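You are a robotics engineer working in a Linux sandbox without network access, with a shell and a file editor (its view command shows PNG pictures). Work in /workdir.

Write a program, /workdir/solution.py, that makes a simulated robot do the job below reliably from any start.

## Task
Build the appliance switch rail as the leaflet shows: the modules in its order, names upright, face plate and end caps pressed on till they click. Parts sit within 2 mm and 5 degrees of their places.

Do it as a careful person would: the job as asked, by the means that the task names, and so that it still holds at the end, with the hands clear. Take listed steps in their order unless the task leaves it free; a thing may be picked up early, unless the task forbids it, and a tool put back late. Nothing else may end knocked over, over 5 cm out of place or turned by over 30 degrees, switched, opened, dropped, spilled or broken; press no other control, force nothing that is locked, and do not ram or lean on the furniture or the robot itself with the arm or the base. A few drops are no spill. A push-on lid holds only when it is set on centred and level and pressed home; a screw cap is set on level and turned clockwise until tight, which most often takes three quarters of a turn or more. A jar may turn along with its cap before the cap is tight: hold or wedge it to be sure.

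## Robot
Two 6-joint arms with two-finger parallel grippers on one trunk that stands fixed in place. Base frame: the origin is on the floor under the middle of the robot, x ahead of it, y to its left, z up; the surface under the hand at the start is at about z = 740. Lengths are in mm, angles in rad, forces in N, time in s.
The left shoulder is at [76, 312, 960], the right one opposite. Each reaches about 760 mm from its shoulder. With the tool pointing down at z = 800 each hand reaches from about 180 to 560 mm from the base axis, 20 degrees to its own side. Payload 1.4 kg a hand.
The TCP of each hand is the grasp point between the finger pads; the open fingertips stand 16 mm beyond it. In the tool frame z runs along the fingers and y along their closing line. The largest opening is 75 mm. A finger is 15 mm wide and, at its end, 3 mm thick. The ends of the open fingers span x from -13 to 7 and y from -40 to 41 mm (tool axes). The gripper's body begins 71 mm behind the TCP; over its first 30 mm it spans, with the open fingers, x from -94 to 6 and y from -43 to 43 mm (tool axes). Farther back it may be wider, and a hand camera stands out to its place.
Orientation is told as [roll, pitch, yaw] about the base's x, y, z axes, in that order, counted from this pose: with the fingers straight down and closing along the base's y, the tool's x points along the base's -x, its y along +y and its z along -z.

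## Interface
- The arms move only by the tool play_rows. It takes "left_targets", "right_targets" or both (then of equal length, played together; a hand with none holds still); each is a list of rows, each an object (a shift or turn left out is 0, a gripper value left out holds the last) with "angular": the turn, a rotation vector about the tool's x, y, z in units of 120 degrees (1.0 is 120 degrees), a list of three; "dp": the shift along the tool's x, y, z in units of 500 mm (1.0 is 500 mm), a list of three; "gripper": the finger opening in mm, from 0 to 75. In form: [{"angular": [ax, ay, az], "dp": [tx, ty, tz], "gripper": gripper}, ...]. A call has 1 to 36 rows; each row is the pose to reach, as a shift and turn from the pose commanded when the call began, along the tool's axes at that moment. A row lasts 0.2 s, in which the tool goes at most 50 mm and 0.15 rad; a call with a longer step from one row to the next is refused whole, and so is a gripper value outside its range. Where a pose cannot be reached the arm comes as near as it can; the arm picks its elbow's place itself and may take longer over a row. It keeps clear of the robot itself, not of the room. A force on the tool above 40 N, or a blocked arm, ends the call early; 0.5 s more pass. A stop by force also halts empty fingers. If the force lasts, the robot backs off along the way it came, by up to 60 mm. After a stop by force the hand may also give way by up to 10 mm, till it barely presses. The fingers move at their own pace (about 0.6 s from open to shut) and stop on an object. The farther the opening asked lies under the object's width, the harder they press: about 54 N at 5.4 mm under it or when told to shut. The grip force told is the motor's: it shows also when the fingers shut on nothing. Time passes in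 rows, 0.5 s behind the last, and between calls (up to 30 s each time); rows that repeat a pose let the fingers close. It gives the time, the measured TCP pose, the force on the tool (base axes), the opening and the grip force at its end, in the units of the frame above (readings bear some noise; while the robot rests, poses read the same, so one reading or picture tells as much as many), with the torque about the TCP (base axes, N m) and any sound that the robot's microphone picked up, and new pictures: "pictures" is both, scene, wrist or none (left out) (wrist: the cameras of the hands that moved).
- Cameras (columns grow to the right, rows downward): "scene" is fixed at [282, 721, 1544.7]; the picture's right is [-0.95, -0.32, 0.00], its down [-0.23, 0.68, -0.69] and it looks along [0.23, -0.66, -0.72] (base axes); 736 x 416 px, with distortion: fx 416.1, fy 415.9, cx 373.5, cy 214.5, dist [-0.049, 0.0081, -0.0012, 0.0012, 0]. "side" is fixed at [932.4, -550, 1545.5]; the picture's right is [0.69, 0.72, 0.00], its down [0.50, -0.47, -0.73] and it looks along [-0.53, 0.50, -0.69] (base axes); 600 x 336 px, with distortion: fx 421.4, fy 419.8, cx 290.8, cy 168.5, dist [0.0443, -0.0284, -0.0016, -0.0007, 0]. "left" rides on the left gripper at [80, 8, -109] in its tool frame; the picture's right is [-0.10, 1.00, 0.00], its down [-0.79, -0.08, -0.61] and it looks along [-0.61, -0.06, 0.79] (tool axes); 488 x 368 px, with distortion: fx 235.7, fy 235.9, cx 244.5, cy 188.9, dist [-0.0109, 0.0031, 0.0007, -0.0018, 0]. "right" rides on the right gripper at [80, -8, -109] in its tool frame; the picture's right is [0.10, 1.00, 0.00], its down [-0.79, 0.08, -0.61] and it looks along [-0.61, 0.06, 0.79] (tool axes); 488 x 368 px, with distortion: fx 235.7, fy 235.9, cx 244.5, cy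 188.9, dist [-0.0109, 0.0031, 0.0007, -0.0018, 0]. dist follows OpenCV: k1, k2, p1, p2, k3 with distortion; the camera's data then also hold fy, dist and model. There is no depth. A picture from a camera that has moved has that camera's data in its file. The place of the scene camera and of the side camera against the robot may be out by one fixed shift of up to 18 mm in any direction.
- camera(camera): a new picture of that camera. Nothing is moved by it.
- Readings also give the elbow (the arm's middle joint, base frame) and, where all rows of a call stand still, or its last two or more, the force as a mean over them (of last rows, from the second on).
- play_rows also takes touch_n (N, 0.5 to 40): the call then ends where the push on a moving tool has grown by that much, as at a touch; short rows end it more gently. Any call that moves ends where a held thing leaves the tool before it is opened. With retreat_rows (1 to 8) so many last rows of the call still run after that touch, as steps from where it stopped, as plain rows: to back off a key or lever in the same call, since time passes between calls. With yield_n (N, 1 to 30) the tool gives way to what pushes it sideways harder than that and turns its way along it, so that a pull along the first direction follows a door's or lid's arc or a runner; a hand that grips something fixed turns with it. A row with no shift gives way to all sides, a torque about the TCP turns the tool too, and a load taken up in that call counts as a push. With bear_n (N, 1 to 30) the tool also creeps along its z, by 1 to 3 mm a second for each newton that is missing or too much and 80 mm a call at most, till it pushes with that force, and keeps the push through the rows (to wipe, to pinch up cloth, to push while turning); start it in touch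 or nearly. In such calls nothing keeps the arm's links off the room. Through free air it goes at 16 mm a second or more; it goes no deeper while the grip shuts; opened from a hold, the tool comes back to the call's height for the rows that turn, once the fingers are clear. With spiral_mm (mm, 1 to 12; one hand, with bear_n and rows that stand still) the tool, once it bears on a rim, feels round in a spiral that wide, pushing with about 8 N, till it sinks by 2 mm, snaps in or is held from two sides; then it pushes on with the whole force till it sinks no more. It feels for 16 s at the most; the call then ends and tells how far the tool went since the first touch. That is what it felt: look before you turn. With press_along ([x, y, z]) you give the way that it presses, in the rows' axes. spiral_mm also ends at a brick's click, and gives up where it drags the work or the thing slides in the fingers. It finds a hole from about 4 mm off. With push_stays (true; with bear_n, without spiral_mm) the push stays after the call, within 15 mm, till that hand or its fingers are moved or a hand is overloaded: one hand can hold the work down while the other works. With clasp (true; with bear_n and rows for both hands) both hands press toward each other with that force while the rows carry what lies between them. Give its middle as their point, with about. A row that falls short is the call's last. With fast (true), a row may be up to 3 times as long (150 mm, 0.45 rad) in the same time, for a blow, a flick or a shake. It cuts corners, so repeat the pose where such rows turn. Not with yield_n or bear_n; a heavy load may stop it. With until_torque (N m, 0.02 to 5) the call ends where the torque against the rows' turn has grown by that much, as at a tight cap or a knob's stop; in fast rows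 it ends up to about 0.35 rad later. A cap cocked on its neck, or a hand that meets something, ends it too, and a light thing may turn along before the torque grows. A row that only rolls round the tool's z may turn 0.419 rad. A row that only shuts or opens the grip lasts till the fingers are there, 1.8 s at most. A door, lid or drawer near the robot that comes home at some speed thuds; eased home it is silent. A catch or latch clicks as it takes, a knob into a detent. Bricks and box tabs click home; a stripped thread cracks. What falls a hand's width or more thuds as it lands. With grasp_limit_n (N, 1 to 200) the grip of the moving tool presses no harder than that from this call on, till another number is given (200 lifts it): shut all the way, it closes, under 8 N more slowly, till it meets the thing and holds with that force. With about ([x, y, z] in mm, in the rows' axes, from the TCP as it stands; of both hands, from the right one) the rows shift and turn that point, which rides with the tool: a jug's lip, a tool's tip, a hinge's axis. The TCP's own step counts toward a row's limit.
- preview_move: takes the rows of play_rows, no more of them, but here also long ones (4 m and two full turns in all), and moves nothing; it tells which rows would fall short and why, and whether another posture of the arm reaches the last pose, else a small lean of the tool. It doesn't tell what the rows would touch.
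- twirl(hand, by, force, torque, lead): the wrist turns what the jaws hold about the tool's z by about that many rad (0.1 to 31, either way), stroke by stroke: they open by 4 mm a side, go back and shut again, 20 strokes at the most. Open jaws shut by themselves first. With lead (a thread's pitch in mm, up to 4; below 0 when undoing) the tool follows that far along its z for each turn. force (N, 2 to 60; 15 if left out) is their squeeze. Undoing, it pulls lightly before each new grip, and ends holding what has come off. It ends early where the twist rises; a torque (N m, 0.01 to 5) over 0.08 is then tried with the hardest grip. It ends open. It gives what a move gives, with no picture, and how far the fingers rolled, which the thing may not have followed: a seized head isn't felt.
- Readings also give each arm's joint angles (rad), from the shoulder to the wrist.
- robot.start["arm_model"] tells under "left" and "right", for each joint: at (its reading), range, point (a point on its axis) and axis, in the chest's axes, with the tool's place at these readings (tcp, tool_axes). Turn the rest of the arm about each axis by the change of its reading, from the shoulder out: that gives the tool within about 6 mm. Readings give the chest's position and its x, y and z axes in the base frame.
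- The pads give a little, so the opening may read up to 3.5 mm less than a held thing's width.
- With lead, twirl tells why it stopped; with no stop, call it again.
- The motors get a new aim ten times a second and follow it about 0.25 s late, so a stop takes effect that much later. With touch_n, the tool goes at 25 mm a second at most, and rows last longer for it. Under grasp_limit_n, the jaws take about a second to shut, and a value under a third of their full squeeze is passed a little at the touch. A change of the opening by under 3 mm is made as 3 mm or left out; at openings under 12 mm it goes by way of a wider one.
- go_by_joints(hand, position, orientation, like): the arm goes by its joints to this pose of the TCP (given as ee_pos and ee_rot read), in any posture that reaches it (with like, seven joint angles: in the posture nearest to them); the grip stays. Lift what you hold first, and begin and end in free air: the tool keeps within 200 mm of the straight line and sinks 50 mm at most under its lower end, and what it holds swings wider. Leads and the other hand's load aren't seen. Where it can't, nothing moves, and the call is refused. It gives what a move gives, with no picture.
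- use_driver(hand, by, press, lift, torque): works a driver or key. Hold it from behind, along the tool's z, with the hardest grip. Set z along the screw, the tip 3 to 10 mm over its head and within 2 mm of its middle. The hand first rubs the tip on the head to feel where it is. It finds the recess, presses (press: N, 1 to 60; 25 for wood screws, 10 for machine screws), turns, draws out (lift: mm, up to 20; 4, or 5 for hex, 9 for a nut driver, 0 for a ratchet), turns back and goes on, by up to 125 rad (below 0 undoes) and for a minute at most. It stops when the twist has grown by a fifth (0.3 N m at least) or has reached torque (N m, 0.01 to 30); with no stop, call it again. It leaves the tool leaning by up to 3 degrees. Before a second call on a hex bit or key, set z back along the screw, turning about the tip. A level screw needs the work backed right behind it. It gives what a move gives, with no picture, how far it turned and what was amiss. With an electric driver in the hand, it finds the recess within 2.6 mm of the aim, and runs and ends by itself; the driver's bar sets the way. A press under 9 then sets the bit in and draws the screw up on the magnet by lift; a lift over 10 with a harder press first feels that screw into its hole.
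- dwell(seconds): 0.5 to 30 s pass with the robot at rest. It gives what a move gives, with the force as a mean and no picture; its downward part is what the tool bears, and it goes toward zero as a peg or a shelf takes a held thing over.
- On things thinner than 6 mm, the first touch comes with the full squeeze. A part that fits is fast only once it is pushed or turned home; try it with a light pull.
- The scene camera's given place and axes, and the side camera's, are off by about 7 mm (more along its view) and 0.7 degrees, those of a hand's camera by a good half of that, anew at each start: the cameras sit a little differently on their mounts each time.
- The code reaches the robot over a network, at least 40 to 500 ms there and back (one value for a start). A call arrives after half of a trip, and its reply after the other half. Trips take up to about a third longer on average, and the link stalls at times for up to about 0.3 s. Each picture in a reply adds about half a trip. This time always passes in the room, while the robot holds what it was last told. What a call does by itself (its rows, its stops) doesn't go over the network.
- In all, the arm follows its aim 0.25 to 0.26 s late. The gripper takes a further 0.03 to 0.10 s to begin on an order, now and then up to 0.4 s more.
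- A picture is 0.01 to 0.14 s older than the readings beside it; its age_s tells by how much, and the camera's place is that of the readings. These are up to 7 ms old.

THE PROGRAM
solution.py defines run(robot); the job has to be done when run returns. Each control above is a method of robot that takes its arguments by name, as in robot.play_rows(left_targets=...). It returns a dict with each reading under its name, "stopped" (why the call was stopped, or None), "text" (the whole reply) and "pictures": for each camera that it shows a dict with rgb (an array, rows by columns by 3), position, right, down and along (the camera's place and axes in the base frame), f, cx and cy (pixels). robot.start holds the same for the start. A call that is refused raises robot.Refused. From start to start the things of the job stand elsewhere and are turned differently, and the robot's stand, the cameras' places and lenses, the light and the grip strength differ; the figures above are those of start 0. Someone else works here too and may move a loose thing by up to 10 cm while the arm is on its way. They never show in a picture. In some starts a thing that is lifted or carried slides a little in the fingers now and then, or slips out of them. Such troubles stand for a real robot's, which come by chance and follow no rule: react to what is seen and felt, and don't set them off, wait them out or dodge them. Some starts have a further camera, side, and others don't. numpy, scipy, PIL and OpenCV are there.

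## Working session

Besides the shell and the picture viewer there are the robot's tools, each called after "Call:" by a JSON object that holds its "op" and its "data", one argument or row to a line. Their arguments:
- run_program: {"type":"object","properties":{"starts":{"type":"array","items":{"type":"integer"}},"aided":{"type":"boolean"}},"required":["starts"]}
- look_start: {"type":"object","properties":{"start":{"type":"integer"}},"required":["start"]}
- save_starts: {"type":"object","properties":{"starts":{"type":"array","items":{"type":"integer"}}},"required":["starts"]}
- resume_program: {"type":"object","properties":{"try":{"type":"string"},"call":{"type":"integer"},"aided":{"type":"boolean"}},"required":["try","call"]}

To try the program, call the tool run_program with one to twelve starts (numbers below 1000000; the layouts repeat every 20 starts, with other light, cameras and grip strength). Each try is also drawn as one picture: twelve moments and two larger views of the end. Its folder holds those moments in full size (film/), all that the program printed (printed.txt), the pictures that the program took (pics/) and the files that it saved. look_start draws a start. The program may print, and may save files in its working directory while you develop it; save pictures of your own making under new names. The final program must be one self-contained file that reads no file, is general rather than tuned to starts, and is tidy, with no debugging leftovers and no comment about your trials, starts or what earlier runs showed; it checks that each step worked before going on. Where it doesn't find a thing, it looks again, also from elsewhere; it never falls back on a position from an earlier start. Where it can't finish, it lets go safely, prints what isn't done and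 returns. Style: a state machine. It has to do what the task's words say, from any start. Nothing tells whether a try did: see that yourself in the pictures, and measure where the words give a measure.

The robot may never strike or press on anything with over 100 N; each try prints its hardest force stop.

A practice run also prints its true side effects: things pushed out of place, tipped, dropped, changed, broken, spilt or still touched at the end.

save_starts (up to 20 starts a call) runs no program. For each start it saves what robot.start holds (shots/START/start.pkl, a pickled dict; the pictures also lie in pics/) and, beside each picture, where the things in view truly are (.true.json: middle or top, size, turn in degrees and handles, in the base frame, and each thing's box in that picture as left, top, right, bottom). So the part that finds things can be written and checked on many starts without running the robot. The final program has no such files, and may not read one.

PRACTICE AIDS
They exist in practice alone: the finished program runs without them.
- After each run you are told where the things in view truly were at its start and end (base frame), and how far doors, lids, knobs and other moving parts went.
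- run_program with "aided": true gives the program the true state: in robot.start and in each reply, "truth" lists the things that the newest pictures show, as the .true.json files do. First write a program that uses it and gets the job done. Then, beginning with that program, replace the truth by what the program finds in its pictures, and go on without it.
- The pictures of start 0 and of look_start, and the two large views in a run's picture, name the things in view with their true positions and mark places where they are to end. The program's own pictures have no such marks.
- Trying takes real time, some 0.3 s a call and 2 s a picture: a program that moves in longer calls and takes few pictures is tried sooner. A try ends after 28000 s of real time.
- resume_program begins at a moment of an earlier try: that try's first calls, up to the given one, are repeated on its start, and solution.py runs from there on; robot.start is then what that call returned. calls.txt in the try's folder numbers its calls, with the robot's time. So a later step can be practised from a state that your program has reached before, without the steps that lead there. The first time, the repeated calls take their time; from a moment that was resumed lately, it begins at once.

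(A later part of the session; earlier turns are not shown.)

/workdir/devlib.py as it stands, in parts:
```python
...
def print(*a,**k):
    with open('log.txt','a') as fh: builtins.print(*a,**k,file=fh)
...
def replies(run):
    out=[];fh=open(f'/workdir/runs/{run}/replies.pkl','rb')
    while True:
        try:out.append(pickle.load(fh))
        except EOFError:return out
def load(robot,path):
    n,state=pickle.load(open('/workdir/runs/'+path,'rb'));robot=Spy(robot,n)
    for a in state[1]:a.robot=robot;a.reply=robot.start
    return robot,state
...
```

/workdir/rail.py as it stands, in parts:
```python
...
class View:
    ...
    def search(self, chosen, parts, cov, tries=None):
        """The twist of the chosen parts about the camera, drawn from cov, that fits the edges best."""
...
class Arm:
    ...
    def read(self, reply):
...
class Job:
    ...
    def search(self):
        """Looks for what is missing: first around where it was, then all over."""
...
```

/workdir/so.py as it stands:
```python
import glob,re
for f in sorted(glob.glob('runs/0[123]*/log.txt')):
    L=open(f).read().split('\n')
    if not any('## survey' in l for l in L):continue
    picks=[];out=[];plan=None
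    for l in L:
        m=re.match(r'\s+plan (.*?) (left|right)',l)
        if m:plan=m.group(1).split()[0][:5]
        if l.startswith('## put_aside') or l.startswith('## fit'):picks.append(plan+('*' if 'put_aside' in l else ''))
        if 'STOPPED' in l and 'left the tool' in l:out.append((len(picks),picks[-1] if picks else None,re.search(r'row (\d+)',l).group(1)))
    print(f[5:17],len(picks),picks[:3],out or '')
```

Call:
{"op": "run_program", "data": {
  "starts": [36410,97231,158872,283353,349994,421715,566036,690457,812278,975199]
}}

```text
start 36410: the program ran to its end; ended at 609 s after 330 calls; force stops 0; side effects: none; picture: runs/040_start36410/film.png
truly, at the start (base frame, mm): module grid middle [571.0, 45.0, 768.0], turned -90.0 degrees; red hob module middle [493.0, -225.0, 774.0], turned -90.0 degrees; white fuse module middle [493.0, 250.0, 774.0], turned -90.0 degrees; blue fridge module middle [568.0, 415.0, 774.0], turned -90.0 degrees; white fuse module middle [493.0, 380.0, 774.0], turned -90.0 degrees; yellow hood module middle [493.0, 315.0, 774.0], turned -90.0 degrees; white fuse module middle [568.0, -325.0, 774.0], turned -90.0 degrees; green washer module middle [493.0, -160.0, 774.0], turned -90.0 degrees; white fuse module middle [493.0, -290.0, 774.0], turned -90.0 degrees; face plate middle [656.0, 45.0, 767.0], turned -90.0 degrees; end cap middle [493.0, 445.0, 766.0], turned -90.0 degrees; end cap middle [493.0, -355.0, 766.0], turned -90.0 degrees; aluminium trough middle [484.0, 56.0, 769.0], turned -90.0 degrees; switch kit board middle [568.0, 45.0, 751.0], turned -90.0 degrees
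truly, at the end (base frame, mm): module grid middle [484.0, 45.0, 786.0], turned -90.0 degrees; red hob module middle [484.0, 143.0, 788.0], turned -90.0 degrees; white fuse module middle [484.0, -53.0, 788.0], turned -90.0 degrees; blue fridge module middle [484.0, 87.0, 788.0], turned -90.0 degrees; white fuse module middle [484.0, 115.0, 788.0], turned -90.0 degrees; yellow hood module middle [484.0, 31.0, 788.0], turned -90.0 degrees; white fuse module middle [484.0, 3.0, 788.0], turned -90.0 degrees; green washer module middle [484.0, -25.0, 788.0], turned -90.0 degrees; white fuse module middle [484.0, 59.0, 788.0], turned -90.0 degrees; face plate middle [484.0, 45.0, 793.0], turned -90.0 degrees; end cap middle [484.0, 183.0, 790.0], turned -90.0 degrees; end cap middle [484.0, -93.0, 790.0], turned -91.0 degrees; aluminium trough middle [484.0, 56.0, 769.0], turned -90.0 degrees; switch kit board middle [568.0, 45.0, 751.0], turned -90.0 degrees
truly, parts that move: laser bracket slides from 0 (shut) to 160 (open) mm: -0 at the start, -0 to -0 on the way, -0 at the end; laser pole crank turns from 0 (shut) to 2880 (open) degrees: -0 at the start, -0 to -0 on the way, -0 at the end
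Setback: the fuse isn't where it was
The rail is built.

start 97231: the program ran to its end; ended at 491 s after 280 calls; force stops 0; side effects: none; picture: runs/040_start97231/film.png
truly, at the start (base frame, mm): module grid middle [571.0, 45.0, 768.0], turned -90.0 degrees; red hob module middle [493.0, -225.0, 774.0], turned -90.0 degrees; white fuse module middle [493.0, 250.0, 774.0], turned -90.0 degrees; blue fridge module middle [568.0, 415.0, 774.0], turned -90.0 degrees; white fuse module middle [493.0, 380.0, 774.0], turned -90.0 degrees; yellow hood module middle [493.0, 315.0, 774.0], turned -90.0 degrees; white fuse module middle [568.0, -325.0, 774.0], turned -90.0 degrees; green washer module middle [493.0, -160.0, 774.0], turned -90.0 degrees; white fuse module middle [493.0, -290.0, 774.0], turned -90.0 degrees; face plate middle [656.0, 45.0, 767.0], turned -90.0 degrees; end cap middle [493.0, 445.0, 766.0], turned -90.0 degrees; end cap middle [493.0, -355.0, 766.0], turned -90.0 degrees; aluminium trough middle [484.0, 56.0, 769.0], turned -90.0 degrees; switch kit board middle [568.0, 45.0, 751.0], turned -90.0 degrees
truly, at the end (base frame, mm): module grid middle [484.0, 45.0, 786.0], turned -90.0 degrees; red hob module middle [484.0, 143.0, 788.0], turned -90.0 degrees; white fuse module middle [484.0, 59.0, 788.0], turned -90.0 degrees; blue fridge module middle [484.0, 87.0, 788.0], turned -90.0 degrees; white fuse module middle [484.0, 115.0, 788.0], turned -90.0 degrees; yellow hood module middle [484.0, 31.0, 788.0], turned -90.0 degrees; white fuse module middle [484.0, -53.0, 788.0], turned -90.0 degrees; green washer module middle [484.0, -25.0, 788.0], turned -90.0 degrees; white fuse module middle [484.0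, 3.0, 788.0], turned -90.0 degrees; face plate middle [484.0, 45.0, 793.0], turned -90.0 degrees; end cap middle [484.0, 183.0, 790.0], turned -90.0 degrees; end cap middle [484.0, -93.0, 790.0], turned -90.0 degrees; aluminium trough middle [484.0, 56.0, 769.0], turned -90.0 degrees; switch kit board middle [568.0, 45.0, 751.0], turned -90.0 degrees
truly, parts that move: laser bracket slides from 0 (shut) to 160 (open) mm: -0 at the start, -0 to -0 on the way, -0 at the end; laser pole crank turns from 0 (shut) to 2880 (open) degrees: -0 at the start, -0 to -0 on the way, -0 at the end
Setback: the red module isn't where it was
The rail is built.

start 158872: the program ran to its end; ended at 544 s after 330 calls; force stops 0; side effects: none; picture: runs/040_start158872/film.png
truly, at the start (base frame, mm): module grid middle [571.0, 45.0, 768.0], turned -90.0 degrees; red hob module middle [493.0, -225.0, 774.0], turned -90.0 degrees; white fuse module middle [493.0, 250.0, 774.0], turned -90.0 degrees; blue fridge module middle [568.0, 415.0, 774.0], turned -90.0 degrees; white fuse module middle [493.0, 380.0, 774.0], turned -90.0 degrees; yellow hood module middle [493.0, 315.0, 774.0], turned -90.0 degrees; white fuse module middle [568.0, -325.0, 774.0], turned -90.0 degrees; green washer module middle [493.0, -160.0, 774.0], turned -90.0 degrees; white fuse module middle [493.0, -290.0, 774.0], turned -90.0 degrees; face plate middle [656.0, 45.0, 767.0], turned -90.0 degrees; end cap middle [493.0, 445.0, 766.0], turned -90.0 degrees; end cap middle [493.0, -355.0, 766.0], turned -90.0 degrees; aluminium trough middle [484.0, 56.0, 769.0], turned -90.0 degrees; switch kit board middle [568.0, 45.0, 751.0], turned -90.0 degrees
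truly, at the end (base frame, mm): module grid middle [484.0, 45.0, 786.0], turned -90.0 degrees; red hob module middle [483.0, 144.0, 788.0], turned -90.0 degrees; white fuse module middle [483.0, 60.0, 788.0], turned -90.0 degrees; blue fridge module middle [483.0, 88.0, 788.0], turned -90.0 degrees; white fuse module middle [483.0, 116.0, 788.0], turned -90.0 degrees; yellow hood module middle [483.0, 32.0, 788.0], turned -90.0 degrees; white fuse module middle [483.0, -52.0, 788.0], turned -90.0 degrees; green washer module middle [483.0, -24.0, 788.0], turned -90.0 degrees; white fuse module middle [483.0, 4.0, 788.0], turned -90.0 degrees; face plate middle [483.0, 45.0, 793.0], turned -90.0 degrees; end cap middle [483.0, 183.0, 790.0], turned -91.0 degrees; end cap middle [483.0, -93.0, 790.0], turned -91.0 degrees; aluminium trough middle [483.0, 56.0, 769.0], turned -90.0 degrees; switch kit board middle [568.0, 45.0, 751.0], turned -90.0 degrees
truly, parts that move: laser bracket slides from 0 (shut) to 160 (open) mm: -0 at the start, -0 to -0 on the way, -0 at the end; laser pole crank turns from 0 (shut) to 2880 (open) degrees: -0 at the start, -0 to -0 on the way, -0 at the end
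The rail is built.

start 283353: the program ran to its end; ended at 600 s after 298 calls; force stops 0; side effects: none; picture: runs/040_start283353/film.png
truly, at the start (base frame, mm): module grid middle [571.0, 45.0, 768.0], turned -90.0 degrees; red hob module middle [493.0, -225.0, 774.0], turned -90.0 degrees; white fuse module middle [493.0, 250.0, 774.0], turned -90.0 degrees; blue fridge module middle [568.0, 415.0, 774.0], turned -90.0 degrees; white fuse module middle [493.0, 380.0, 774.0], turned -90.0 degrees; yellow hood module middle [493.0, 315.0, 774.0], turned -90.0 degrees; white fuse module middle [568.0, -325.0, 774.0], turned -90.0 degrees; green washer module middle [493.0, -160.0, 774.0], turned -90.0 degrees; white fuse module middle [493.0, -290.0, 774.0], turned -90.0 degrees; face plate middle [656.0, 45.0, 767.0], turned -90.0 degrees; end cap middle [493.0, 445.0, 766.0], turned -90.0 degrees; end cap middle [493.0, -355.0, 766.0], turned -90.0 degrees; aluminium trough middle [484.0, 56.0, 769.0], turned -90.0 degrees; switch kit board middle [568.0, 45.0, 751.0], turned -90.0 degrees
truly, at the end (base frame, mm): module grid middle [484.0, 44.0, 786.0], turned -90.0 degrees; red hob module middle [484.0, 143.0, 788.0], turned -90.0 degrees; white fuse module middle [484.0, 59.0, 788.0], turned -90.0 degrees; blue fridge module middle [484.0, 87.0, 788.0], turned -90.0 degrees; white fuse module middle [484.0, 115.0, 788.0], turned -90.0 degrees; yellow hood module middle [484.0, 31.0, 788.0], turned -90.0 degrees; white fuse module middle [483.0, -53.0, 788.0], turned -90.0 degrees; green washer module middle [483.0, -25.0, 788.0], turned -90.0 degrees; white fuse module middle [483.0, 3.0, 788.0], turned -90.0 degrees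; face plate middle [484.0, 45.0, 793.0], turned -90.0 degrees; end cap middle [484.0, 183.0, 790.0], turned -90.0 degrees; end cap middle [483.0, -93.0, 790.0], turned -90.0 degrees; aluminium trough middle [484.0, 55.0, 769.0], turned -90.0 degrees; switch kit board middle [568.0, 45.0, 751.0], turned -90.0 degrees
truly, parts that move: laser bracket slides from 0 (shut) to 160 (open) mm: -0 at the start, -0 to -0 on the way, -0 at the end; laser pole crank turns from 0 (shut) to 2880 (open) degrees: -0 at the start, -0 to -0 on the way, -0 at the end
The rail is built.

start 349994: the program ran to its end; ended at 585 s after 324 calls; force stops 0; side effects: none; picture: runs/040_start349994/film.png
truly, at the start (base frame, mm): module grid middle [571.0, 45.0, 768.0], turned -90.0 degrees; red hob module middle [493.0, -225.0, 774.0], turned -90.0 degrees; white fuse module middle [493.0, 250.0, 774.0], turned -90.0 degrees; blue fridge module middle [568.0, 415.0, 774.0], turned -90.0 degrees; white fuse module middle [493.0, 380.0, 774.0], turned -90.0 degrees; yellow hood module middle [493.0, 315.0, 774.0], turned -90.0 degrees; white fuse module middle [568.0, -325.0, 774.0], turned -90.0 degrees; green washer module middle [493.0, -160.0, 774.0], turned -90.0 degrees; white fuse module middle [493.0, -290.0, 774.0], turned -90.0 degrees; face plate middle [656.0, 45.0, 767.0], turned -90.0 degrees; end cap middle [493.0, 445.0, 766.0], turned -90.0 degrees; end cap middle [493.0, -355.0, 766.0], turned -90.0 degrees; aluminium trough middle [484.0, 56.0, 769.0], turned -90.0 degrees; switch kit board middle [568.0, 45.0, 751.0], turned -90.0 degrees
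truly, at the end (base frame, mm): module grid middle [484.0, 44.0, 786.0], turned -90.0 degrees; red hob module middle [484.0, 142.0, 788.0], turned -90.0 degrees; white fuse module middle [484.0, 59.0, 788.0], turned -90.0 degrees; blue fridge module middle [484.0, 87.0, 788.0], turned -90.0 degrees; white fuse module middle [484.0, 114.0, 788.0], turned -90.0 degrees; yellow hood module middle [484.0, 31.0, 788.0], turned -90.0 degrees; white fuse module middle [484.0, -53.0, 788.0], turned -90.0 degrees; green washer module middle [484.0, -25.0, 788.0], turned -90.0 degrees; white fuse module middle [484.0, 3.0, 788.0], turned -90.0 degrees; face plate middle [484.0, 44.0, 793.0], turned -90.0 degrees; end cap middle [484.0, 182.0, 790.0], turned -90.0 degrees; end cap middle [484.0, -94.0, 790.0], turned -90.0 degrees; aluminium trough middle [484.0, 55.0, 769.0], turned -90.0 degrees; switch kit board middle [568.0, 45.0, 751.0], turned -90.0 degrees
truly, parts that move: laser bracket slides from 0 (shut) to 160 (open) mm: -0 at the start, -0 to -0 on the way, -0 at the end; laser pole crank turns from 0 (shut) to 2880 (open) degrees: -0 at the start, -0 to -0 on the way, -0 at the end
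Setback: the end cap didn't go in
The rail is built.

start 421715: the program ran to its end; ended at 639 s after 300 calls; force stops 0; side effects: none; picture: runs/040_start421715/film.png
truly, at the start (base frame, mm): module grid middle [571.0, 45.0, 768.0], turned -90.0 degrees; red hob module middle [493.0, -225.0, 774.0], turned -90.0 degrees; white fuse module middle [493.0, 250.0, 774.0], turned -90.0 degrees; blue fridge module middle [568.0, 415.0, 774.0], turned -90.0 degrees; white fuse module middle [493.0, 380.0, 774.0], turned -90.0 degrees; yellow hood module middle [493.0, 315.0, 774.0], turned -90.0 degrees; white fuse module middle [568.0, -325.0, 774.0], turned -90.0 degrees; green washer module middle [493.0, -160.0, 774.0], turned -90.0 degrees; white fuse module middle [493.0, -290.0, 774.0], turned -90.0 degrees; face plate middle [656.0, 45.0, 767.0], turned -90.0 degrees; end cap middle [493.0, 445.0, 766.0], turned -90.0 degrees; end cap middle [493.0, -355.0, 766.0], turned -90.0 degrees
truly, at the end (base frame, mm): module grid middle [484.0, 45.0, 786.0], turned -90.0 degrees; red hob module middle [484.0, 143.0, 788.0], turned -90.0 degrees; white fuse module middle [484.0, 59.0, 788.0], turned -90.0 degrees; blue fridge module middle [484.0, 87.0, 788.0], turned -90.0 degrees; white fuse module middle [484.0, 115.0, 788.0], turned -90.0 degrees; yellow hood module middle [484.0, 31.0, 788.0], turned -90.0 degrees; white fuse module middle [484.0, -53.0, 788.0], turned -90.0 degrees; green washer module middle [484.0, -25.0, 788.0], turned -90.0 degrees; white fuse module middle [484.0, 3.0, 788.0], turned -90.0 degrees; face plate middle [484.0, 45.0, 793.0], turned -90.0 degrees; end cap middle [484.0, 183.0, 790.0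], turned -90.0 degrees; end cap middle [484.0, -93.0, 790.0], turned -90.0 degrees; aluminium trough middle [484.0, 55.0, 769.0], turned -90.0 degrees; switch kit board middle [568.0, 45.0, 751.0], turned -90.0 degrees
truly, parts that move: laser bracket slides from 0 (shut) to 160 (open) mm: -0 at the start, -0 to -0 on the way, -0 at the end; laser pole crank turns from 0 (shut) to 2880 (open) degrees: -0 at the start, -0 to -0 on the way, -0 at the end
Setback: the red module isn't where it was
The rail is built.

start 566036: the program ran to its end; ended at 528 s after 307 calls; force stops 0; side effects: none; picture: runs/040_start566036/film.png
truly, at the start (base frame, mm): module grid middle [571.0, 45.0, 768.0], turned -90.0 degrees; red hob module middle [493.0, -225.0, 774.0], turned -90.0 degrees; white fuse module middle [493.0, 250.0, 774.0], turned -90.0 degrees; blue fridge module middle [568.0, 415.0, 774.0], turned -90.0 degrees; white fuse module middle [493.0, 380.0, 774.0], turned -90.0 degrees; yellow hood module middle [493.0, 315.0, 774.0], turned -90.0 degrees; white fuse module middle [568.0, -325.0, 774.0], turned -90.0 degrees; green washer module middle [493.0, -160.0, 774.0], turned -90.0 degrees; white fuse module middle [493.0, -290.0, 774.0], turned -90.0 degrees; face plate middle [656.0, 45.0, 767.0], turned -90.0 degrees; end cap middle [493.0, 445.0, 766.0], turned -90.0 degrees; end cap middle [493.0, -355.0, 766.0], turned -90.0 degrees; aluminium trough middle [484.0, 56.0, 769.0], turned -90.0 degrees; switch kit board middle [568.0, 45.0, 751.0], turned -90.0 degrees
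truly, at the end (base frame, mm): module grid middle [484.0, 46.0, 786.0], turned -90.0 degrees; red hob module middle [483.0, 143.0, 788.0], turned -90.0 degrees; white fuse module middle [483.0, 59.0, 788.0], turned -90.0 degrees; blue fridge module middle [483.0, 87.0, 788.0], turned -90.0 degrees; white fuse module middle [483.0, 115.0, 788.0], turned -90.0 degrees; yellow hood module middle [484.0, 31.0, 788.0], turned -90.0 degrees; white fuse module middle [484.0, -53.0, 788.0], turned -90.0 degrees; green washer module middle [484.0, -25.0, 788.0], turned -90.0 degrees; white fuse module middle [484.0, 3.0, 788.0], turned -90.0 degrees; face plate middle [484.0, 45.0, 793.0], turned -90.0 degrees; end cap middle [483.0, 183.0, 790.0], turned -90.0 degrees; end cap middle [484.0, -93.0, 790.0], turned -90.0 degrees; aluminium trough middle [484.0, 56.0, 769.0], turned -90.0 degrees; switch kit board middle [568.0, 45.0, 751.0], turned -90.0 degrees
truly, parts that move: laser bracket slides from 0 (shut) to 160 (open) mm: -0 at the start, -0 to -0 on the way, -0 at the end; laser pole crank turns from 0 (shut) to 2880 (open) degrees: -0 at the start, -0 to -0 on the way, -0 at the end
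Setback: the right hand doesn't get into place with the end cap
The rail is built.

start 690457: the program ran to its end; ended at 569 s after 322 calls; force stops 0; side effects: none; picture: runs/040_start690457/film.png
truly, at the start (base frame, mm): module grid middle [571.0, 45.0, 768.0], turned -90.0 degrees; red hob module middle [493.0, -225.0, 774.0], turned -90.0 degrees; white fuse module middle [493.0, 250.0, 774.0], turned -90.0 degrees; blue fridge module middle [568.0, 415.0, 774.0], turned -90.0 degrees; white fuse module middle [493.0, 380.0, 774.0], turned -90.0 degrees; yellow hood module middle [493.0, 315.0, 774.0], turned -90.0 degrees; white fuse module middle [568.0, -325.0, 774.0], turned -90.0 degrees; green washer module middle [493.0, -160.0, 774.0], turned -90.0 degrees; white fuse module middle [493.0, -290.0, 774.0], turned -90.0 degrees; face plate middle [656.0, 45.0, 767.0], turned -90.0 degrees; end cap middle [493.0, 445.0, 766.0], turned -90.0 degrees; end cap middle [493.0, -355.0, 766.0], turned -90.0 degrees; aluminium trough middle [484.0, 56.0, 769.0], turned -90.0 degrees; switch kit board middle [568.0, 45.0, 751.0], turned -90.0 degrees
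truly, at the end (base frame, mm): module grid middle [485.0, 45.0, 786.0], turned -90.0 degrees; red hob module middle [484.0, 143.0, 788.0], turned -90.0 degrees; white fuse module middle [484.0, 59.0, 788.0], turned -90.0 degrees; blue fridge module middle [484.0, 87.0, 788.0], turned -90.0 degrees; white fuse module middle [484.0, 115.0, 788.0], turned -90.0 degrees; yellow hood module middle [484.0, 31.0, 788.0], turned -90.0 degrees; white fuse module middle [485.0, -53.0, 788.0], turned -90.0 degrees; green washer module middle [484.0, -25.0, 788.0], turned -90.0 degrees; white fuse module middle [484.0, 3.0, 788.0], turned -90.0 degrees; face plate middle [484.0, 45.0, 793.0], turned -90.0 degrees; end cap middle [484.0, 183.0, 790.0], turned -90.0 degrees; end cap middle [485.0, -93.0, 790.0], turned -90.0 degrees; aluminium trough middle [484.0, 56.0, 769.0], turned -90.0 degrees; switch kit board middle [568.0, 45.0, 751.0], turned -90.0 degrees
truly, parts that move: laser bracket slides from 0 (shut) to 160 (open) mm: -0 at the start, -0 to -0 on the way, -0 at the end; laser pole crank turns from 0 (shut) to 2880 (open) degrees: -0 at the start, -0 to -0 on the way, -0 at the end
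Setback: the green module isn't where it was
The rail is built.

start 812278: the program ran to its end; ended at 195 s after 97 calls; force stops 0; side effects: none; picture: runs/040_start812278/film.png
truly, at the start (base frame, mm): module grid middle [571.0, 45.0, 768.0], turned -90.0 degrees; red hob module middle [493.0, -225.0, 774.0], turned -90.0 degrees; white fuse module middle [493.0, 250.0, 774.0], turned -90.0 degrees; blue fridge module middle [568.0, 415.0, 774.0], turned -90.0 degrees; white fuse module middle [493.0, 380.0, 774.0], turned -90.0 degrees; yellow hood module middle [493.0, 315.0, 774.0], turned -90.0 degrees; white fuse module middle [568.0, -325.0, 774.0], turned -90.0 degrees; green washer module middle [493.0, -160.0, 774.0], turned -90.0 degrees; white fuse module middle [493.0, -290.0, 774.0], turned -90.0 degrees; face plate middle [656.0, 45.0, 767.0], turned -90.0 degrees; end cap middle [493.0, 445.0, 766.0], turned -90.0 degrees; end cap middle [493.0, -355.0, 766.0], turned -90.0 degrees; aluminium trough middle [484.0, 56.0, 769.0], turned -90.0 degrees; switch kit board middle [568.0, 45.0, 751.0], turned -90.0 degrees
truly, at the end (base frame, mm): module grid middle [571.0, 45.0, 768.0], turned -90.0 degrees; red hob module middle [493.0, -225.0, 774.0], turned -90.0 degrees; white fuse module middle [493.0, 250.0, 774.0], turned -90.0 degrees; blue fridge module middle [568.0, 415.0, 774.0], turned -90.0 degrees; white fuse module middle [493.0, 380.0, 774.0], turned -90.0 degrees; yellow hood module middle [493.0, 315.0, 774.0], turned -90.0 degrees; white fuse module middle [568.0, -325.0, 774.0], turned -90.0 degrees; green washer module middle [493.0, -160.0, 774.0], turned -90.0 degrees; white fuse module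 middle [493.0, -290.0, 774.0], turned -90.0 degrees; face plate middle [603.0, 73.0, 775.0], turned -78.0 degrees; end cap middle [493.0, 445.0, 766.0], turned -90.0 degrees; end cap middle [493.0, -355.0, 766.0], turned -90.0 degrees; aluminium trough middle [484.0, 55.0, 769.0], turned -90.0 degrees; switch kit board middle [568.0, 45.0, 751.0], turned -90.0 degrees
truly, parts that move: laser bracket slides from 0 (shut) to 160 (open) mm: -0 at the start, -0 to -0 on the way, -0 at the end; laser pole crank turns from 0 (shut) to 2880 (open) degrees: -0 at the start, -0 to -0 on the way, -0 at the end
Setback: the left arm was stopped: stopped in row 8 (left hand): the held thing left the tool; the commanded pose is now the measured one
Giving up: can't find: face plate
Not done: grid, red module, blue module, yellow module, green module, fuse, fuse, fuse, fuse, face plate, end cap, end cap

start 975199: the program ran to its end; ended at 584 s after 294 calls; force stops 0; side effects: none; picture: runs/040_start975199/film.png
truly, at the start (base frame, mm): module grid middle [571.0, 45.0, 768.0], turned -90.0 degrees; red hob module middle [493.0, -225.0, 774.0], turned -90.0 degrees; white fuse module middle [493.0, 250.0, 774.0], turned -90.0 degrees; blue fridge module middle [568.0, 415.0, 774.0], turned -90.0 degrees; white fuse module middle [493.0, 380.0, 774.0], turned -90.0 degrees; yellow hood module middle [493.0, 315.0, 774.0], turned -90.0 degrees; white fuse module middle [568.0, -325.0, 774.0], turned -90.0 degrees; green washer module middle [493.0, -160.0, 774.0], turned -90.0 degrees; white fuse module middle [493.0, -290.0, 774.0], turned -90.0 degrees; face plate middle [656.0, 45.0, 767.0], turned -90.0 degrees; end cap middle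 [493.0, 445.0, 766.0], turned -90.0 degrees; end cap middle [493.0, -355.0, 766.0], turned -90.0 degrees; aluminium trough middle [484.0, 56.0, 769.0], turned -90.0 degrees; switch kit board middle [568.0, 45.0, 751.0], turned -90.0 degrees
truly, at the end (base frame, mm): module grid middle [484.0, 45.0, 786.0], turned -90.0 degrees; red hob module middle [484.0, 143.0, 788.0], turned -90.0 degrees; white fuse module middle [484.0, 59.0, 788.0], turned -90.0 degrees; blue fridge module middle [484.0, 87.0, 788.0], turned -90.0 degrees; white fuse module middle [484.0, 115.0, 788.0], turned -90.0 degrees; yellow hood module middle [484.0, 31.0, 788.0], turned -90.0 degrees; white fuse module middle [483.0, -53.0, 788.0], turned -90.0 degrees; green washer module middle [483.0, -25.0, 788.0], turned -90.0 degrees; white fuse module middle [483.0, 3.0, 788.0], turned -90.0 degrees; face plate middle [484.0, 45.0, 793.0], turned -90.0 degrees; end cap middle [484.0, 183.0, 790.0], turned -90.0 degrees; end cap middle [483.0, -93.0, 790.0], turned -90.0 degrees; aluminium trough middle [484.0, 56.0, 769.0], turned -90.0 degrees; switch kit board middle [568.0, 45.0, 751.0], turned -90.0 degrees
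truly, parts that move: laser bracket slides from 0 (shut) to 160 (open) mm: -0 at the start, -0 to -0 on the way, -0 at the end; laser pole crank turns from 0 (shut) to 2880 (open) degrees: -0 at the start, -0 to -0 on the way, -0 at the end
The rail is built.
```

```bash
cd /workdir; ls runs/040_start812278/pics | grep png | tr '\n' ' '; awk '{printf "%s:%s:%s ",$1,$2,substr($4,1,3)}' runs/040_start812278/calls.txt | cut -c1-900; python3 - <<'E'
import cv2,numpy as np,glob
fs=[f for f in sorted(glob.glob('runs/040_start812278/pics/*.png')) if 24<=int(f.split('/')[-1][:3])<=48]
l=[]
for f in fs[:9]:
    im=cv2.imread(f)
    cv2.putText(im,f.split('/')[-1][:-4],(3,14),0,.45,(0,255,255),1);l.append(im)
while len(l)%3:l.append(l[0]*0)
cv2.imwrite('tmp/f.jpg',np.vstack([np.hstack(l[i:i+3]) for i in range(0,len(l),3)]))
E
```

```text
000_left.png 000_right.png 000_scene.png 000_side.png 005_right.png 007_right.png 010_right.png 015_left.png 017_left.png 020_left.png 023_left.png 025_left.png 028_left.png 030_left.png 034_right.png 038_left.png 041_left.png 043_left.png 052_left.png 054_left.png 058_right.png 062_left.png 065_left.png 069_right.png 073_left.png 077_right.png 081_left.png 085_right.png 089_left.png 092_right.png 096_left.png 099_right.png 103_left.png 106_right.png 110_left.png 113_right.png 117_left.png 121_right.png 1:3.4:pla 2:4.2:go_ 3:6.2:pla 4:6.2:cam 5:8.7:pla 6:8.8:cam 7:12.3:pla 8:12.4:cam 9:16.3:pla 10:17.1:go_ 11:19.1:pla 12:19.2:cam 13:21.6:pla 14:21.7:cam 15:25.1:pla 16:25.2:cam 17:35.7:pla 18:35.8:cam 19:37.9:pla 20:38.0:cam 21:41.3:pla 22:41.4:cam 23:43.5:pla 24:43.6:cam 25:47.9:pla 26:52.0:pla 27:52.1:cam 28:57.2:pla 29:61.2:pla 30:61.3:cam 31:63.3:pla 32:63.4:cam 33:65.0:pla 34:65.1:cam 35:66.7:pla 36:68.8:pla 37:70.4:pla 38:72.2:pla 39:73.0:go_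 40:75.1:pla 41:75.1:cam 42:77.5:pla 43:77.6:cam 44:81.3:pla 45:84.9:pla 46:85.0:cam 47:89.5:pla 48:92.2:pla 49:92.3:cam 50:96.0:pla 51:96.1:cam 52:99.8:pla 53:102.2:pla 54:102.3:cam 55:106.3:pla 56:108.7:pla 57:108.8:cam 58:112.3:pla 59:115.1:pla 60:115.2:cam 61:119.1:pla 62:122.3:pla 63:122.4:cam 64:126.7:pla 65:130.3:pla 66:130.4:cam 67:135.0:pla 68:137.4:pla 69:137.5:cam 70:141.0:pla 71:144.0:pla 72:144.2:cam 73:148.3:pla 74:150.1:pla 75:15
```

View /workdir/tmp/f.jpg

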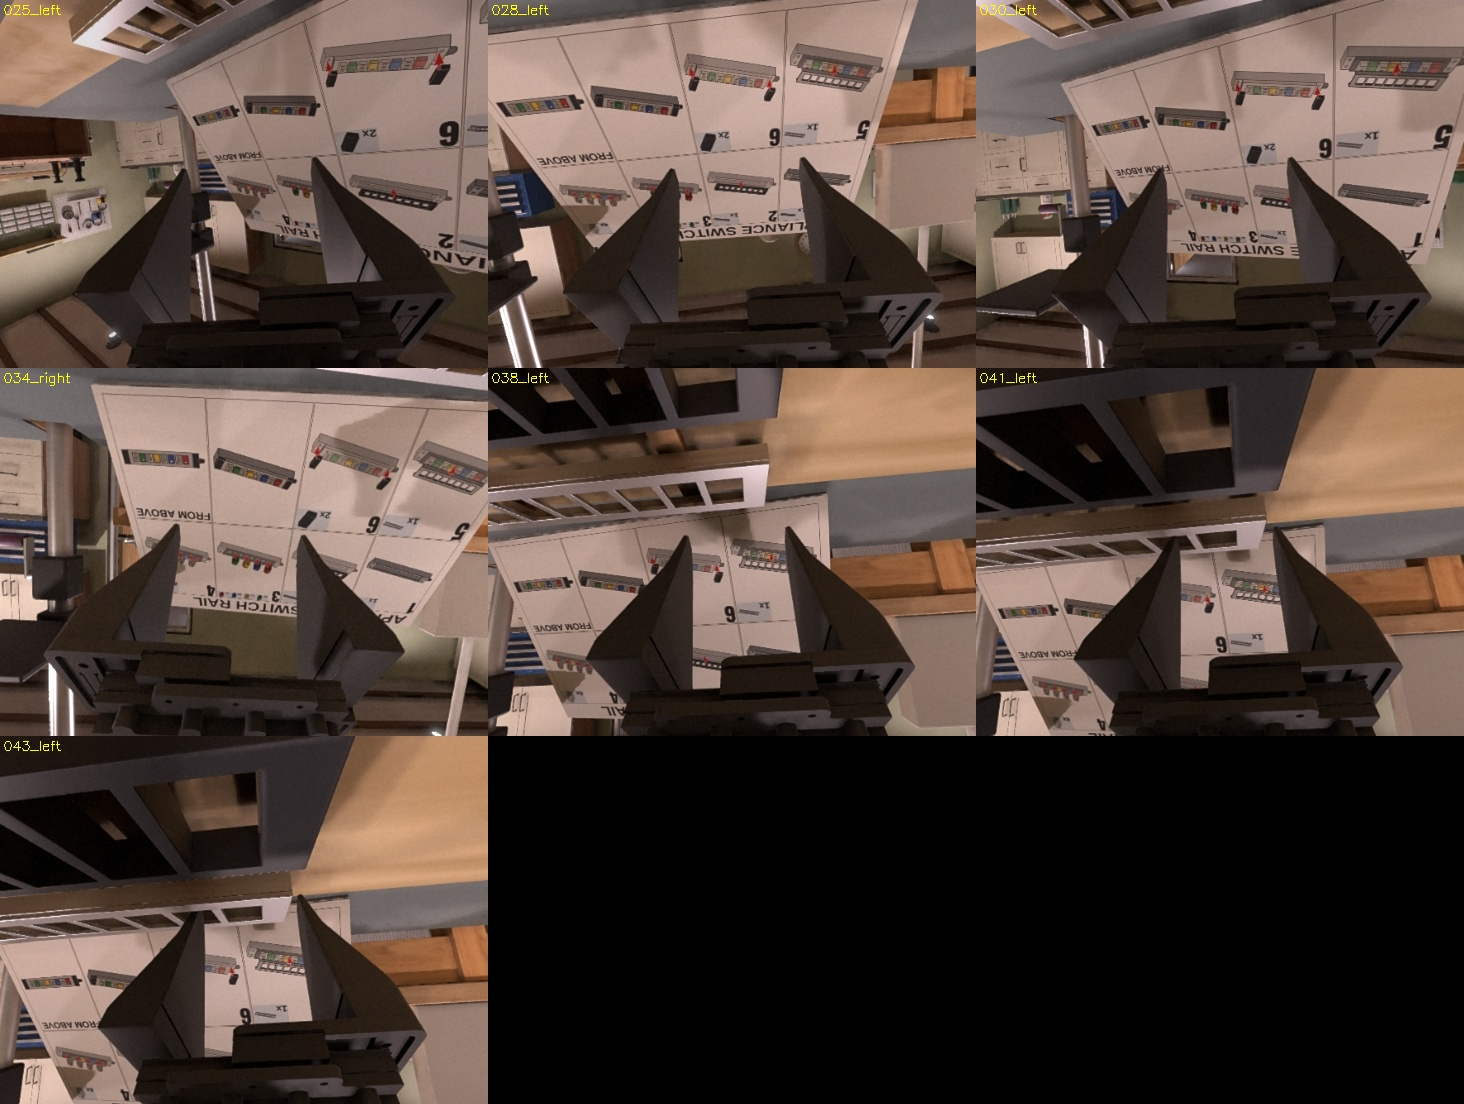

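```bash
cd /workdir; python3 - <<'E'
import cv2,numpy as np,glob
l=[]
for n in ['052_left','054_left','058_right','062_left','081_left','085_right']:
    im=cv2.imread(f'runs/040_start812278/pics/{n}.png')[:260]
    cv2.putText(im,n,(3,14),0,.45,(0,255,255),1);l.append(im)
cv2.imwrite('tmp/f.jpg',np.vstack([np.hstack(l[i:i+3]) for i in range(0,len(l),3)]))
E
cat dev_solution.py
```

```text
import sys;sys.path.insert(0,'/workdir')
from devlib import *
def run(robot): dev_run(robot)
```

View /workdir/tmp/f.jpg

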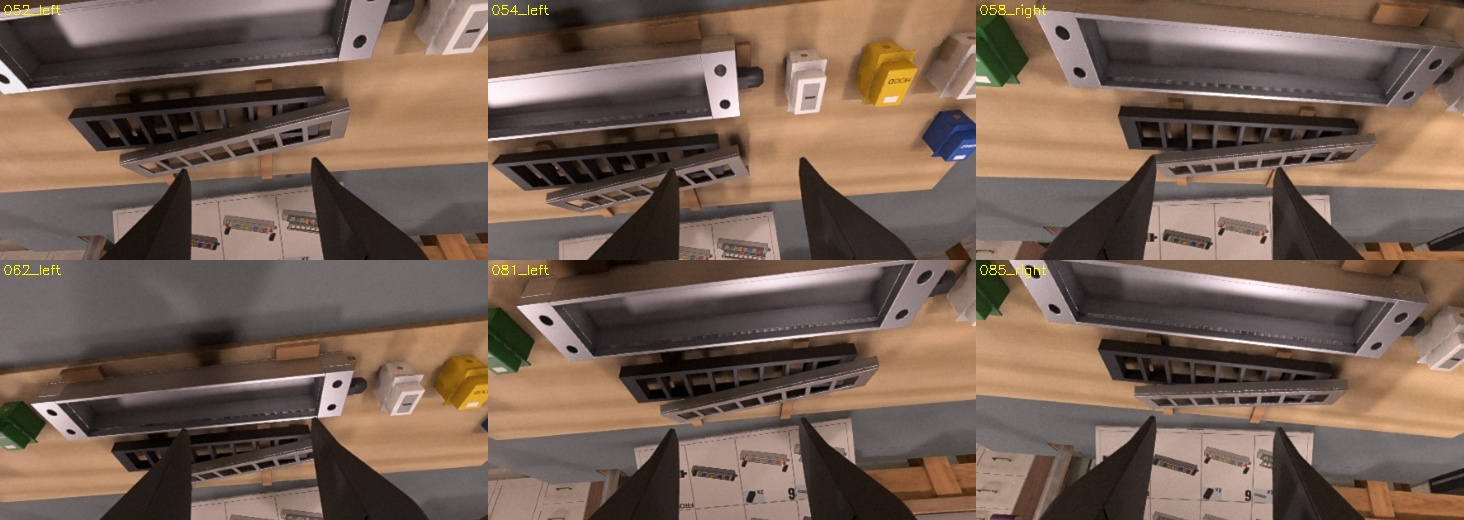

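```bash
cd /workdir; cat devlib.py; cat ed.py; cat lg.sh; ls *.py *.sh | tr '\n' ' '
```

```text
import pickle,os,time,numpy as np,cv2
from rail import *
import rail,builtins
def print(*a,**k):
    with open('log.txt','a') as fh: builtins.print(*a,**k,file=fh)
if os.getcwd()=='/workdir': print=builtins.print
np.set_printoptions(precision=1,suppress=True,linewidth=200)
def overlay(view,parts,sc=2):
    im=cv2.resize(cv2.cvtColor((255*(view.rgb/255.)**.7).astype(np.uint8),cv2.COLOR_RGB2BGR),None,fx=sc,fy=sc,interpolation=cv2.INTER_CUBIC)
    for b in parts:
        i=view.visible(b,parts)
        if not len(i):continue
        for u in view.project(carry(b.world,b.shape.points[i])):cv2.circle(im,tuple(np.round(((u+.5)*sc-.5)*16).astype(int)),10,(255,0,255) if b.holder else (0,255,0),-1,cv2.LINE_AA,4)
    return cv2.rotate(im,cv2.ROTATE_180)
def truth_world(B):
    P={}
    def add(n,k,x,y,z,cov):
        P[n]=Part(k,shift(x,y,z));B.enter(P[n],cov)
    add('board','board',568,45,752,spread6(1,.1,.01,.1))
    add('trough','trough',484,45,752,spread6(1,.2,.05,.2));add('grid','grid',571,45,760,spread6(1,.3,.1,.3));add('plate','plate',656,45,760,spread6(1,.3,.1,.3))
    for n,x,y in[('red',493,-225),('fuse1',493,250),('blue',568,415),('fuse2',493,380),('yellow',493,315),('fuse3',568,-325),('green',493,-160),('fuse4',493,-290)]:add(n,'module',x,y,752,spread6(1,.2,.2,1))
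    add('capL','cap',493,445,754,spread6(1,.5,.5,1));add('capR','cap',493,-355,754,spread6(1,.5,.5,1))
    return P
def tw(T):
    t=to_twist(T);return np.r_[t[:3],np.degrees(t[3:])]
class Spy:
    """wraps the robot: counts calls, prints sounds"""
    def __init__(s,robot,n=0): s._r=robot;s.start=robot.start;s.Refused=robot.Refused;s.n=n;s.last=robot.start;s.truth={};pickle.dump(dict(robot.start),open('start.pkl','wb'))
    def __getattr__(s,k):
        if k.startswith('_'): raise AttributeError(k)
        f=getattr(s._r,k)
        def g(**kw):
            r=f(**kw);s.n+=1;s.last=r
            with open('replies.pkl','ab') as fh: pickle.dump((s.n,k,kw,{a:b for a,b in r.items() if a!='pictures'}),fh)
            for t in r.get('truth') or []:
                s.truth[t['name']]=t
            for line in r['text'].split('\n'):
                if 'heard' in line: print('   [call',s.n,']',line[:200],[r[x+'_ft_force'] for x in('left','right') if x+'_targets' in kw],'bear' if 'bear_n' in kw else '')
            if r['stopped']:print('   [call',s.n,'] STOPPED',r['stopped'])
            return r
        return g
def save(name,state,arms):
    rb=arms[0].robot;keep=[a.reply for a in arms]
    for a in arms:a.robot=None;a.reply=None
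    pickle.dump((rb.n,state),open(f'ck_{name}.pkl','wb'));print('CHECKPOINT',name,'after call',rb.n)
    for a,k in zip(arms,keep):a.robot=rb;a.reply=k
_look=Arm.look
def look(self,*a,**k):
    before=self.tool.copy();t=time.process_time();view=_look(self,*a,**k);n=self.robot.n
    parts=[p for p in self.belief.parts if p.holder in(None,self)]
    print(f'look {n} {self.side} corr',tw(inverse(before)@self.tool),' '.join(f'{p.name.split()[0] if p.kind=="module" else p.kind}:{p.seen}/{p.match:.2f}' for p in parts if p.seen>15),f'cpu {time.process_time()-t:.1f}')
    cv2.imwrite(f'o{n:03d}.jpg',overlay(view,parts),[cv2.IMWRITE_JPEG_QUALITY,88])
    return view
Arm.look=look
def replies(run):
    out=[];fh=open(f'/workdir/runs/{run}/replies.pkl','rb')
    while True:
        try:out.append(pickle.load(fh))
        except EOFError:return out
def load(robot,path):
    n,state=pickle.load(open('/workdir/runs/'+path,'rb'));robot=Spy(robot,n)
    for a in state[1]:a.robot=robot;a.reply=robot.start
    return robot,state
def tr_(robot,name,near=None):
    ts=[t for t in robot.last.get('truth') or [] if name in t['name']]
    if near is not None and ts: ts=[min(ts,key=lambda t:np.linalg.norm(np.array(t['centre'])-near))]
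    return [(t['centre'],t['yaw']+90,t['tilt'],t['foot_top_z']) for t in ts]
class Replay:
    """plays back the replies of a run, whatever is asked"""
    class Refused(Exception):pass
    def __init__(s,run):
        import glob,json
        s.log=replies(run);s.n=0;s.last=None
        s.start=pickle.load(open('/workdir/runs/%s/start.pkl'%run if os.path.exists('/workdir/runs/%s/start.pkl'%run) else '/workdir/shots/%s/start.pkl'%run.split('start')[1],'rb'))
        s.pics=[f for f in sorted(glob.glob(f'/workdir/runs/{run}/pics/*.png'),key=lambda f:int(f.split('/')[-1].split('_')[0])) if '/000_' not in f]
    def __getattr__(s,k):
        if k.startswith('_'): raise AttributeError(k)
        def g(**kw):
            import json
            n,name,kw0,r=s.log[s.n];s.n+=1;assert name==k,(name,k,n)
            if k=='camera':
                f=s.pics.pop(0);d=json.load(open(f[:-3]+'json'));d['rgb']=cv2.imread(f)[...,::-1].copy();r=dict(r,pictures={kw['camera']:d})
            return r
        return g

class DevJob(Job):
    first='find_board'
    def find_board(s):
        return Job.find_board(s) if s.first=='find_board' else getattr(s,s.first)
def _wrap(name):
    f=getattr(Job,name)
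    def g(s):
        rb=s.robot;t=time.process_time()
        if name=='choose' and rb.n:
            keep=[a.reply for a in s.arms];s.robot=None;s.resume=None
            for a in s.arms:a.robot=a.reply=None
            tr,s.trouble=s.trouble,None
            pickle.dump((rb.n,s),open(f'ck{rb.n:03d}.pkl','wb'));s.robot=rb;s.trouble=tr;s.resume=s.choose
            for a,k in zip(s.arms,keep):a.robot=rb;a.reply=k
        print(f'## {name} call {rb.n} t={rb.last.get("time_s")}', s.steps[0].name if s.steps else '')
        if name=='recover':print('   TROUBLE',s.trouble)
        if name in('release','recover') and s.arm.held and s.steps:print('   off',tw(inverse(s.seat(s.steps[0]))@s.arm.held.world),'latched',s.latched,'open',s.arm.opening)
        r=f(s)
        if name=='choose' and r==s.pick:
            p=s.plan;print(f'   plan {p.part.name} {p.grasp.arm.side} merit {p.merit:.2f} cost {p.grasp.cost:.3f} at',tw(inverse(s.board.T)@p.part.T)+(568,45,752,0,0,0),'' if p.spot is None else tw(inverse(s.board.T)@p.spot)+(568,45,752,0,0,0),f'cpu {time.process_time()-t:.1f}')
        if name in('survey','search'):print('   missing',s.missing,'gland',s.gland,[(p.name,(tw(inverse(s.board.T)@p.T)+(568,45,752,0,0,0))[[0,1,2,5]].round().tolist(),round(float(p.match),2)) for p in s.others() if p not in s.fitted],f'cpu {time.process_time()-t:.1f}')
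        return r
    g.__name__=name;return g
for _n in'survey search read_leaflet choose pick put_aside fit press release inspect recover give_up'.split():setattr(DevJob,_n,_wrap(_n))
def dev_run(robot,ck=None):
    if ck:
        n,job=pickle.load(open('/workdir/runs/'+ck,'rb'));robot=Spy(robot,n);job.robot=robot;job.first='choose'
        for a in job.arms:a.robot=robot;a.reply=robot.start;a.clicks=getattr(a,'clicks',0)
    else:job=DevJob(Spy(robot))
    job.run()
_check=Job.check
def check(s):
    step,part=s.steps[0],s.plan.part
    print('   after',tw(inverse(s.seat(step))@part.T),part.seen,round(float(part.match),2));return _check(s)
DevJob.check=check
_inspect=DevJob.inspect
def inspect(s):
    r=_inspect(s)
    print('   final',' '.join(f'{p.name[:3]}:{p.seen}/{p.match:.2f}' for p in s.fitted))
    return r
DevJob.inspect=inspect

# ---- event record for offline re-filtering
EV=dict(list=None,quiet=0,file=None)
def ev(*e):
    if EV['quiet']:return
    if EV['list'] is not None:EV['list'].append(e)
    elif os.getcwd()!='/workdir':
        with open('events.pkl','ab') as fh:pickle.dump(e,fh)
def armstate(a):return a.side,a.q.copy(),a.slack.copy(),a.load.copy(),a.opening
def pid(p):
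    if not hasattr(p,'uid'):p.uid=int(time.time()*1e6)%10**12+id(p)%997
    return p.uid
_l2=Arm.look
def look(self,*a,**k):
    EV['quiet']+=1
    try:v=_l2(self,*a,**k)
    finally:EV['quiet']-=1
    pic=dict(rgb=cv2.imencode('.png',v.rgb)[1],f=v.focal[0],fy=v.focal[1],cx=v.centre[0]+.5,cy=v.centre[1]+.5,dist=v.dist)
    job=EV.get('job');ev('look',self.robot.n,armstate(self),pic,bool(k.get('touching')),(job.steps[0].kind,job.steps[0].y) if job and job.steps else None)
    return v
Arm.look=look
_enter,_loosen,_forget=Belief.enter,Belief.loosen,Belief.forget
def enter(s,t,cov):
    import sys
    who=sys._getframe(1).f_code.co_name;job=EV.get('job')
    if isinstance(t,Part) and job:ev('enter',who,pid(t),t.kind,t.colour,t.T.copy(),cov,armstate(job.arm),job.plan and (job.plan.grasp.T,job.plan.grasp.tip),job.steps[0].y if job.plan and job.plan.spot is None and job.steps else None)
    _enter(s,t,cov)
def loosen(s,t,cov):
    import sys
    if isinstance(t,Part):ev('loosen',sys._getframe(1).f_code.co_name,pid(t),cov)
    _loosen(s,t,cov)
Belief.enter,Belief.loosen=enter,loosen
_run=Job.run
def jobrun(s):EV['job']=s;_run(s)
Job.run=jobrun
def events(run):
    out=[];fh=open(f'/workdir/runs/{run}/events.pkl','rb')
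    while True:
        try:out.append(pickle.load(fh))
        except EOFError:return out
def find_ck(robot,cks):
    import glob,json
    pos=[p['position'] for p in robot.start['pictures'].values()]
    for ck in cks:
        for f in glob.glob(f'/workdir/runs/{ck.split("/")[0]}/pics/*t.json'):
            if '/000_' not in f and any(np.allclose(json.load(open(f))['position'],p,atol=.3) for p in pos):return ck
    raise KeyError(list(robot.start))
def sub(p,a,b):
    p='/workdir/src/'+p;s=open(p).read();assert s.count(a)==1,(p,a,s.count(a));open(p,'w').write(s.replace(a,b))
#!/bin/sh
# compact log: lg.sh run [from-call to-call]
grep -v "^look\|^RES\|start \[\|spiral" runs/$1/log.txt | sed -E 's/ cpu [0-9.]+//; s/t=None//; s/merit [0-9.]+ cost//' | cut -c1-${2:-150}
a1.py a2.py a3.py build.sh c1.py c2.py c3.py c4.py ck1.py ck2.py ck3.py ck4.py dev.py dev_solution.py devlib.py ed.py f1.py f2.py final_v1.py g1.py g2.py g3.py g4.py g5.py id1.py id2.py kin.py lf1.py lf2.py lf3.py lf4.py lf5.py lf6.py lg.sh mc1.py mkev.py mklf.py mksv.py mont.py ms1.py mv1.py r1.py rail.py refil.py rep.py rfall.sh rot.py sl.py snd.sh so.py solution.py summ.py surv.py sv1.py sv2.py sv3.py sv4.py sv5.py sv6.py sv7.py t1.py t10.py t11.py t12.py t13.py t2.py t3.py t4.py t5.py t6.py t7.py t8.py t9.py tk1.py tk2.py tk3.py trk.py wb0.py wb1.py wb2.py wb3.py wb4.py wm.py 
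```

```bash
cd /workdir; python3 so.py | grep '(' | cut -c1-140; python3 - <<'E'
import glob,re,pickle,numpy as np
import sys
sys.path.insert(0,'.')
for f in sorted(glob.glob('runs/0[123]*/log.txt')):
    L=open(f).read()
    if 'left the tool' not in L: continue
    run=f.split('/')[1]
    try: fh=open(f'runs/{run}/replies.pkl','rb')
    except: continue
    R=[]
    while True:
        try:R.append(pickle.load(fh))
        except EOFError:break
    for i,(n,k,kw,r) in enumerate(R):
        if r['stopped'] and 'left the tool' in r['stopped']:
            side='left' if 'left_targets' in kw else 'right'
            p0=np.array(R[i-1][3][side+'_ee_pos']);p1=np.array(r[side+'_ee_pos'])
            print(run,n,re.search(r'row \d+',r['stopped']).group(0),'of',len(kw[side+'_targets']),'from',p0.round(),'moved',(p1-p0).round(),'w',R[i-1][3][side+'_grip_width'],r[side+'_grip_width'],[l[:50] for l in r['text'].split('\n') if l.startswith('heard')])
E
```

```text
023_start308 20 ['face*', 'grid', 'red*'] [(16, 'face', '5')]
023_start312 24 ['face*', 'grid', 'grid'] [(16, 'face', '4')]
023_start315 16 ['face*', 'grid', 'grid'] [(2, 'grid', '5')]
025_start415 15 ['face*', 'grid', 'red*'] [(1, 'face*', '16')]
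025_start417 16 ['face*', 'face*', 'grid'] [(1, 'face*', '4')]
030_start601 16 ['face*', 'face*', 'grid'] [(1, 'face*', '5')]
030_start602 15 ['face*', 'grid', 'grid'] [(2, 'grid', '6')]
032_start614 15 ['face*', 'grid', 'red*'] [(12, 'face', '6')]
032_start617 15 ['face*', 'grid', 'red*'] [(1, 'face*', '17')]
032_start775 17 ['face*', 'grid', 'grid'] [(2, 'grid', '6')]
036_start617 15 ['face*', 'grid', 'red*'] [(1, 'face*', '18')]
036_start775 15 ['face*', 'grid', 'red*'] [(1, 'face*', '20')]
023_start308 280 row 5 of 12 from [388. 217. 757.] moved [ 16. -33.  83.] w 53.5 0.0 []
023_start312 274 row 4 of 12 from [388. 208. 767.] moved [ 14. -26.  84.] w 53.6 0.0 []
023_start315 44 row 5 of 9 from [565.  37. 789.] moved [-48.  -3.  52.] w 59.9 0.0 []
025_start415 24 row 16 of 19 from [648. 140. 789.] moved [-270.  180.    8.] w 42.7 0.0 []
025_start417 32 row 4 of 19 from [645. 146. 783.] moved [ 2.  3. 68.] w 42.5 0.0 []
027_start413 281 row 3 of 18 from [451.  56. 850.] moved [ 0. -8. 58.] w 53.6 0.0 []
030_start601 40 row 5 of 19 from [648. 137. 799.] moved [-28.  19.  69.] w 42.5 0.0 []
030_start602 42 row 6 of 9 from [566.  45. 781.] moved [-67.  -5.  53.] w 60.1 0.0 []
032_start614 212 row 6 of 12 from [389. 212. 759.] moved [ 33. -59.  83.] w 53.5 0.0 []
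032_start617 32 row 17 of 19 from [647. 149. 779.] moved [-269.  172.   -2.] w 42.6 0.0 []
032_start7753 40 row 6 of 9 from [568.  46. 776.] moved [-77.   1.  52.] w 60.0 0.0 []
036_start617 26 row 18 of 20 from [647. 150. 782.] moved [-273.  169.   -3.] w 42.6 0.0 []
036_start7753 26 row 20 of 20 from [648. 148. 775.] moved [-269.  172.  -10.] w 42.4 0.4 []
```

```bash
cd /workdir; python3 - <<'E'
import cv2,numpy as np,glob,json
for r in ['039_start81761','039_start771908']:
    fs=sorted(glob.glob(f'runs/{r}/pics/*t.json'))
    P=[(f.split('/')[-1][:-5],np.round(json.load(open(f))['position']).astype(int)) for f in fs]
    # a jump in picture numbering of >=7 to a high camera marks a recovery
    for (a,p),(b,q) in zip(P,P[1:]):
        if int(b[:3])-int(a[:3])>=6 and int(a[:3])>0: print(r,a,p,'->',b,q)
E
```

```text
039_start81761 041_left [248 330 821] -> 047_left [249 326 847]
039_start81761 077_right [ 402 -178  894] -> 083_right [ 406 -183  918]
039_start81761 093_left [387   1 885] -> 102_right [258 -89 974]
039_start81761 298_left [486 130 920] -> 304_left [486 129 935]
039_start771908 034_left [249 327 822] -> 040_left [258 323 845]
039_start771908 074_right [ 377 -169  894] -> 080_right [ 379 -173  919]
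039_start771908 089_left [391  20 883] -> 098_right [273   1 976]
039_start771908 291_left [393 319 848] -> 299_left [273 162 970]
```

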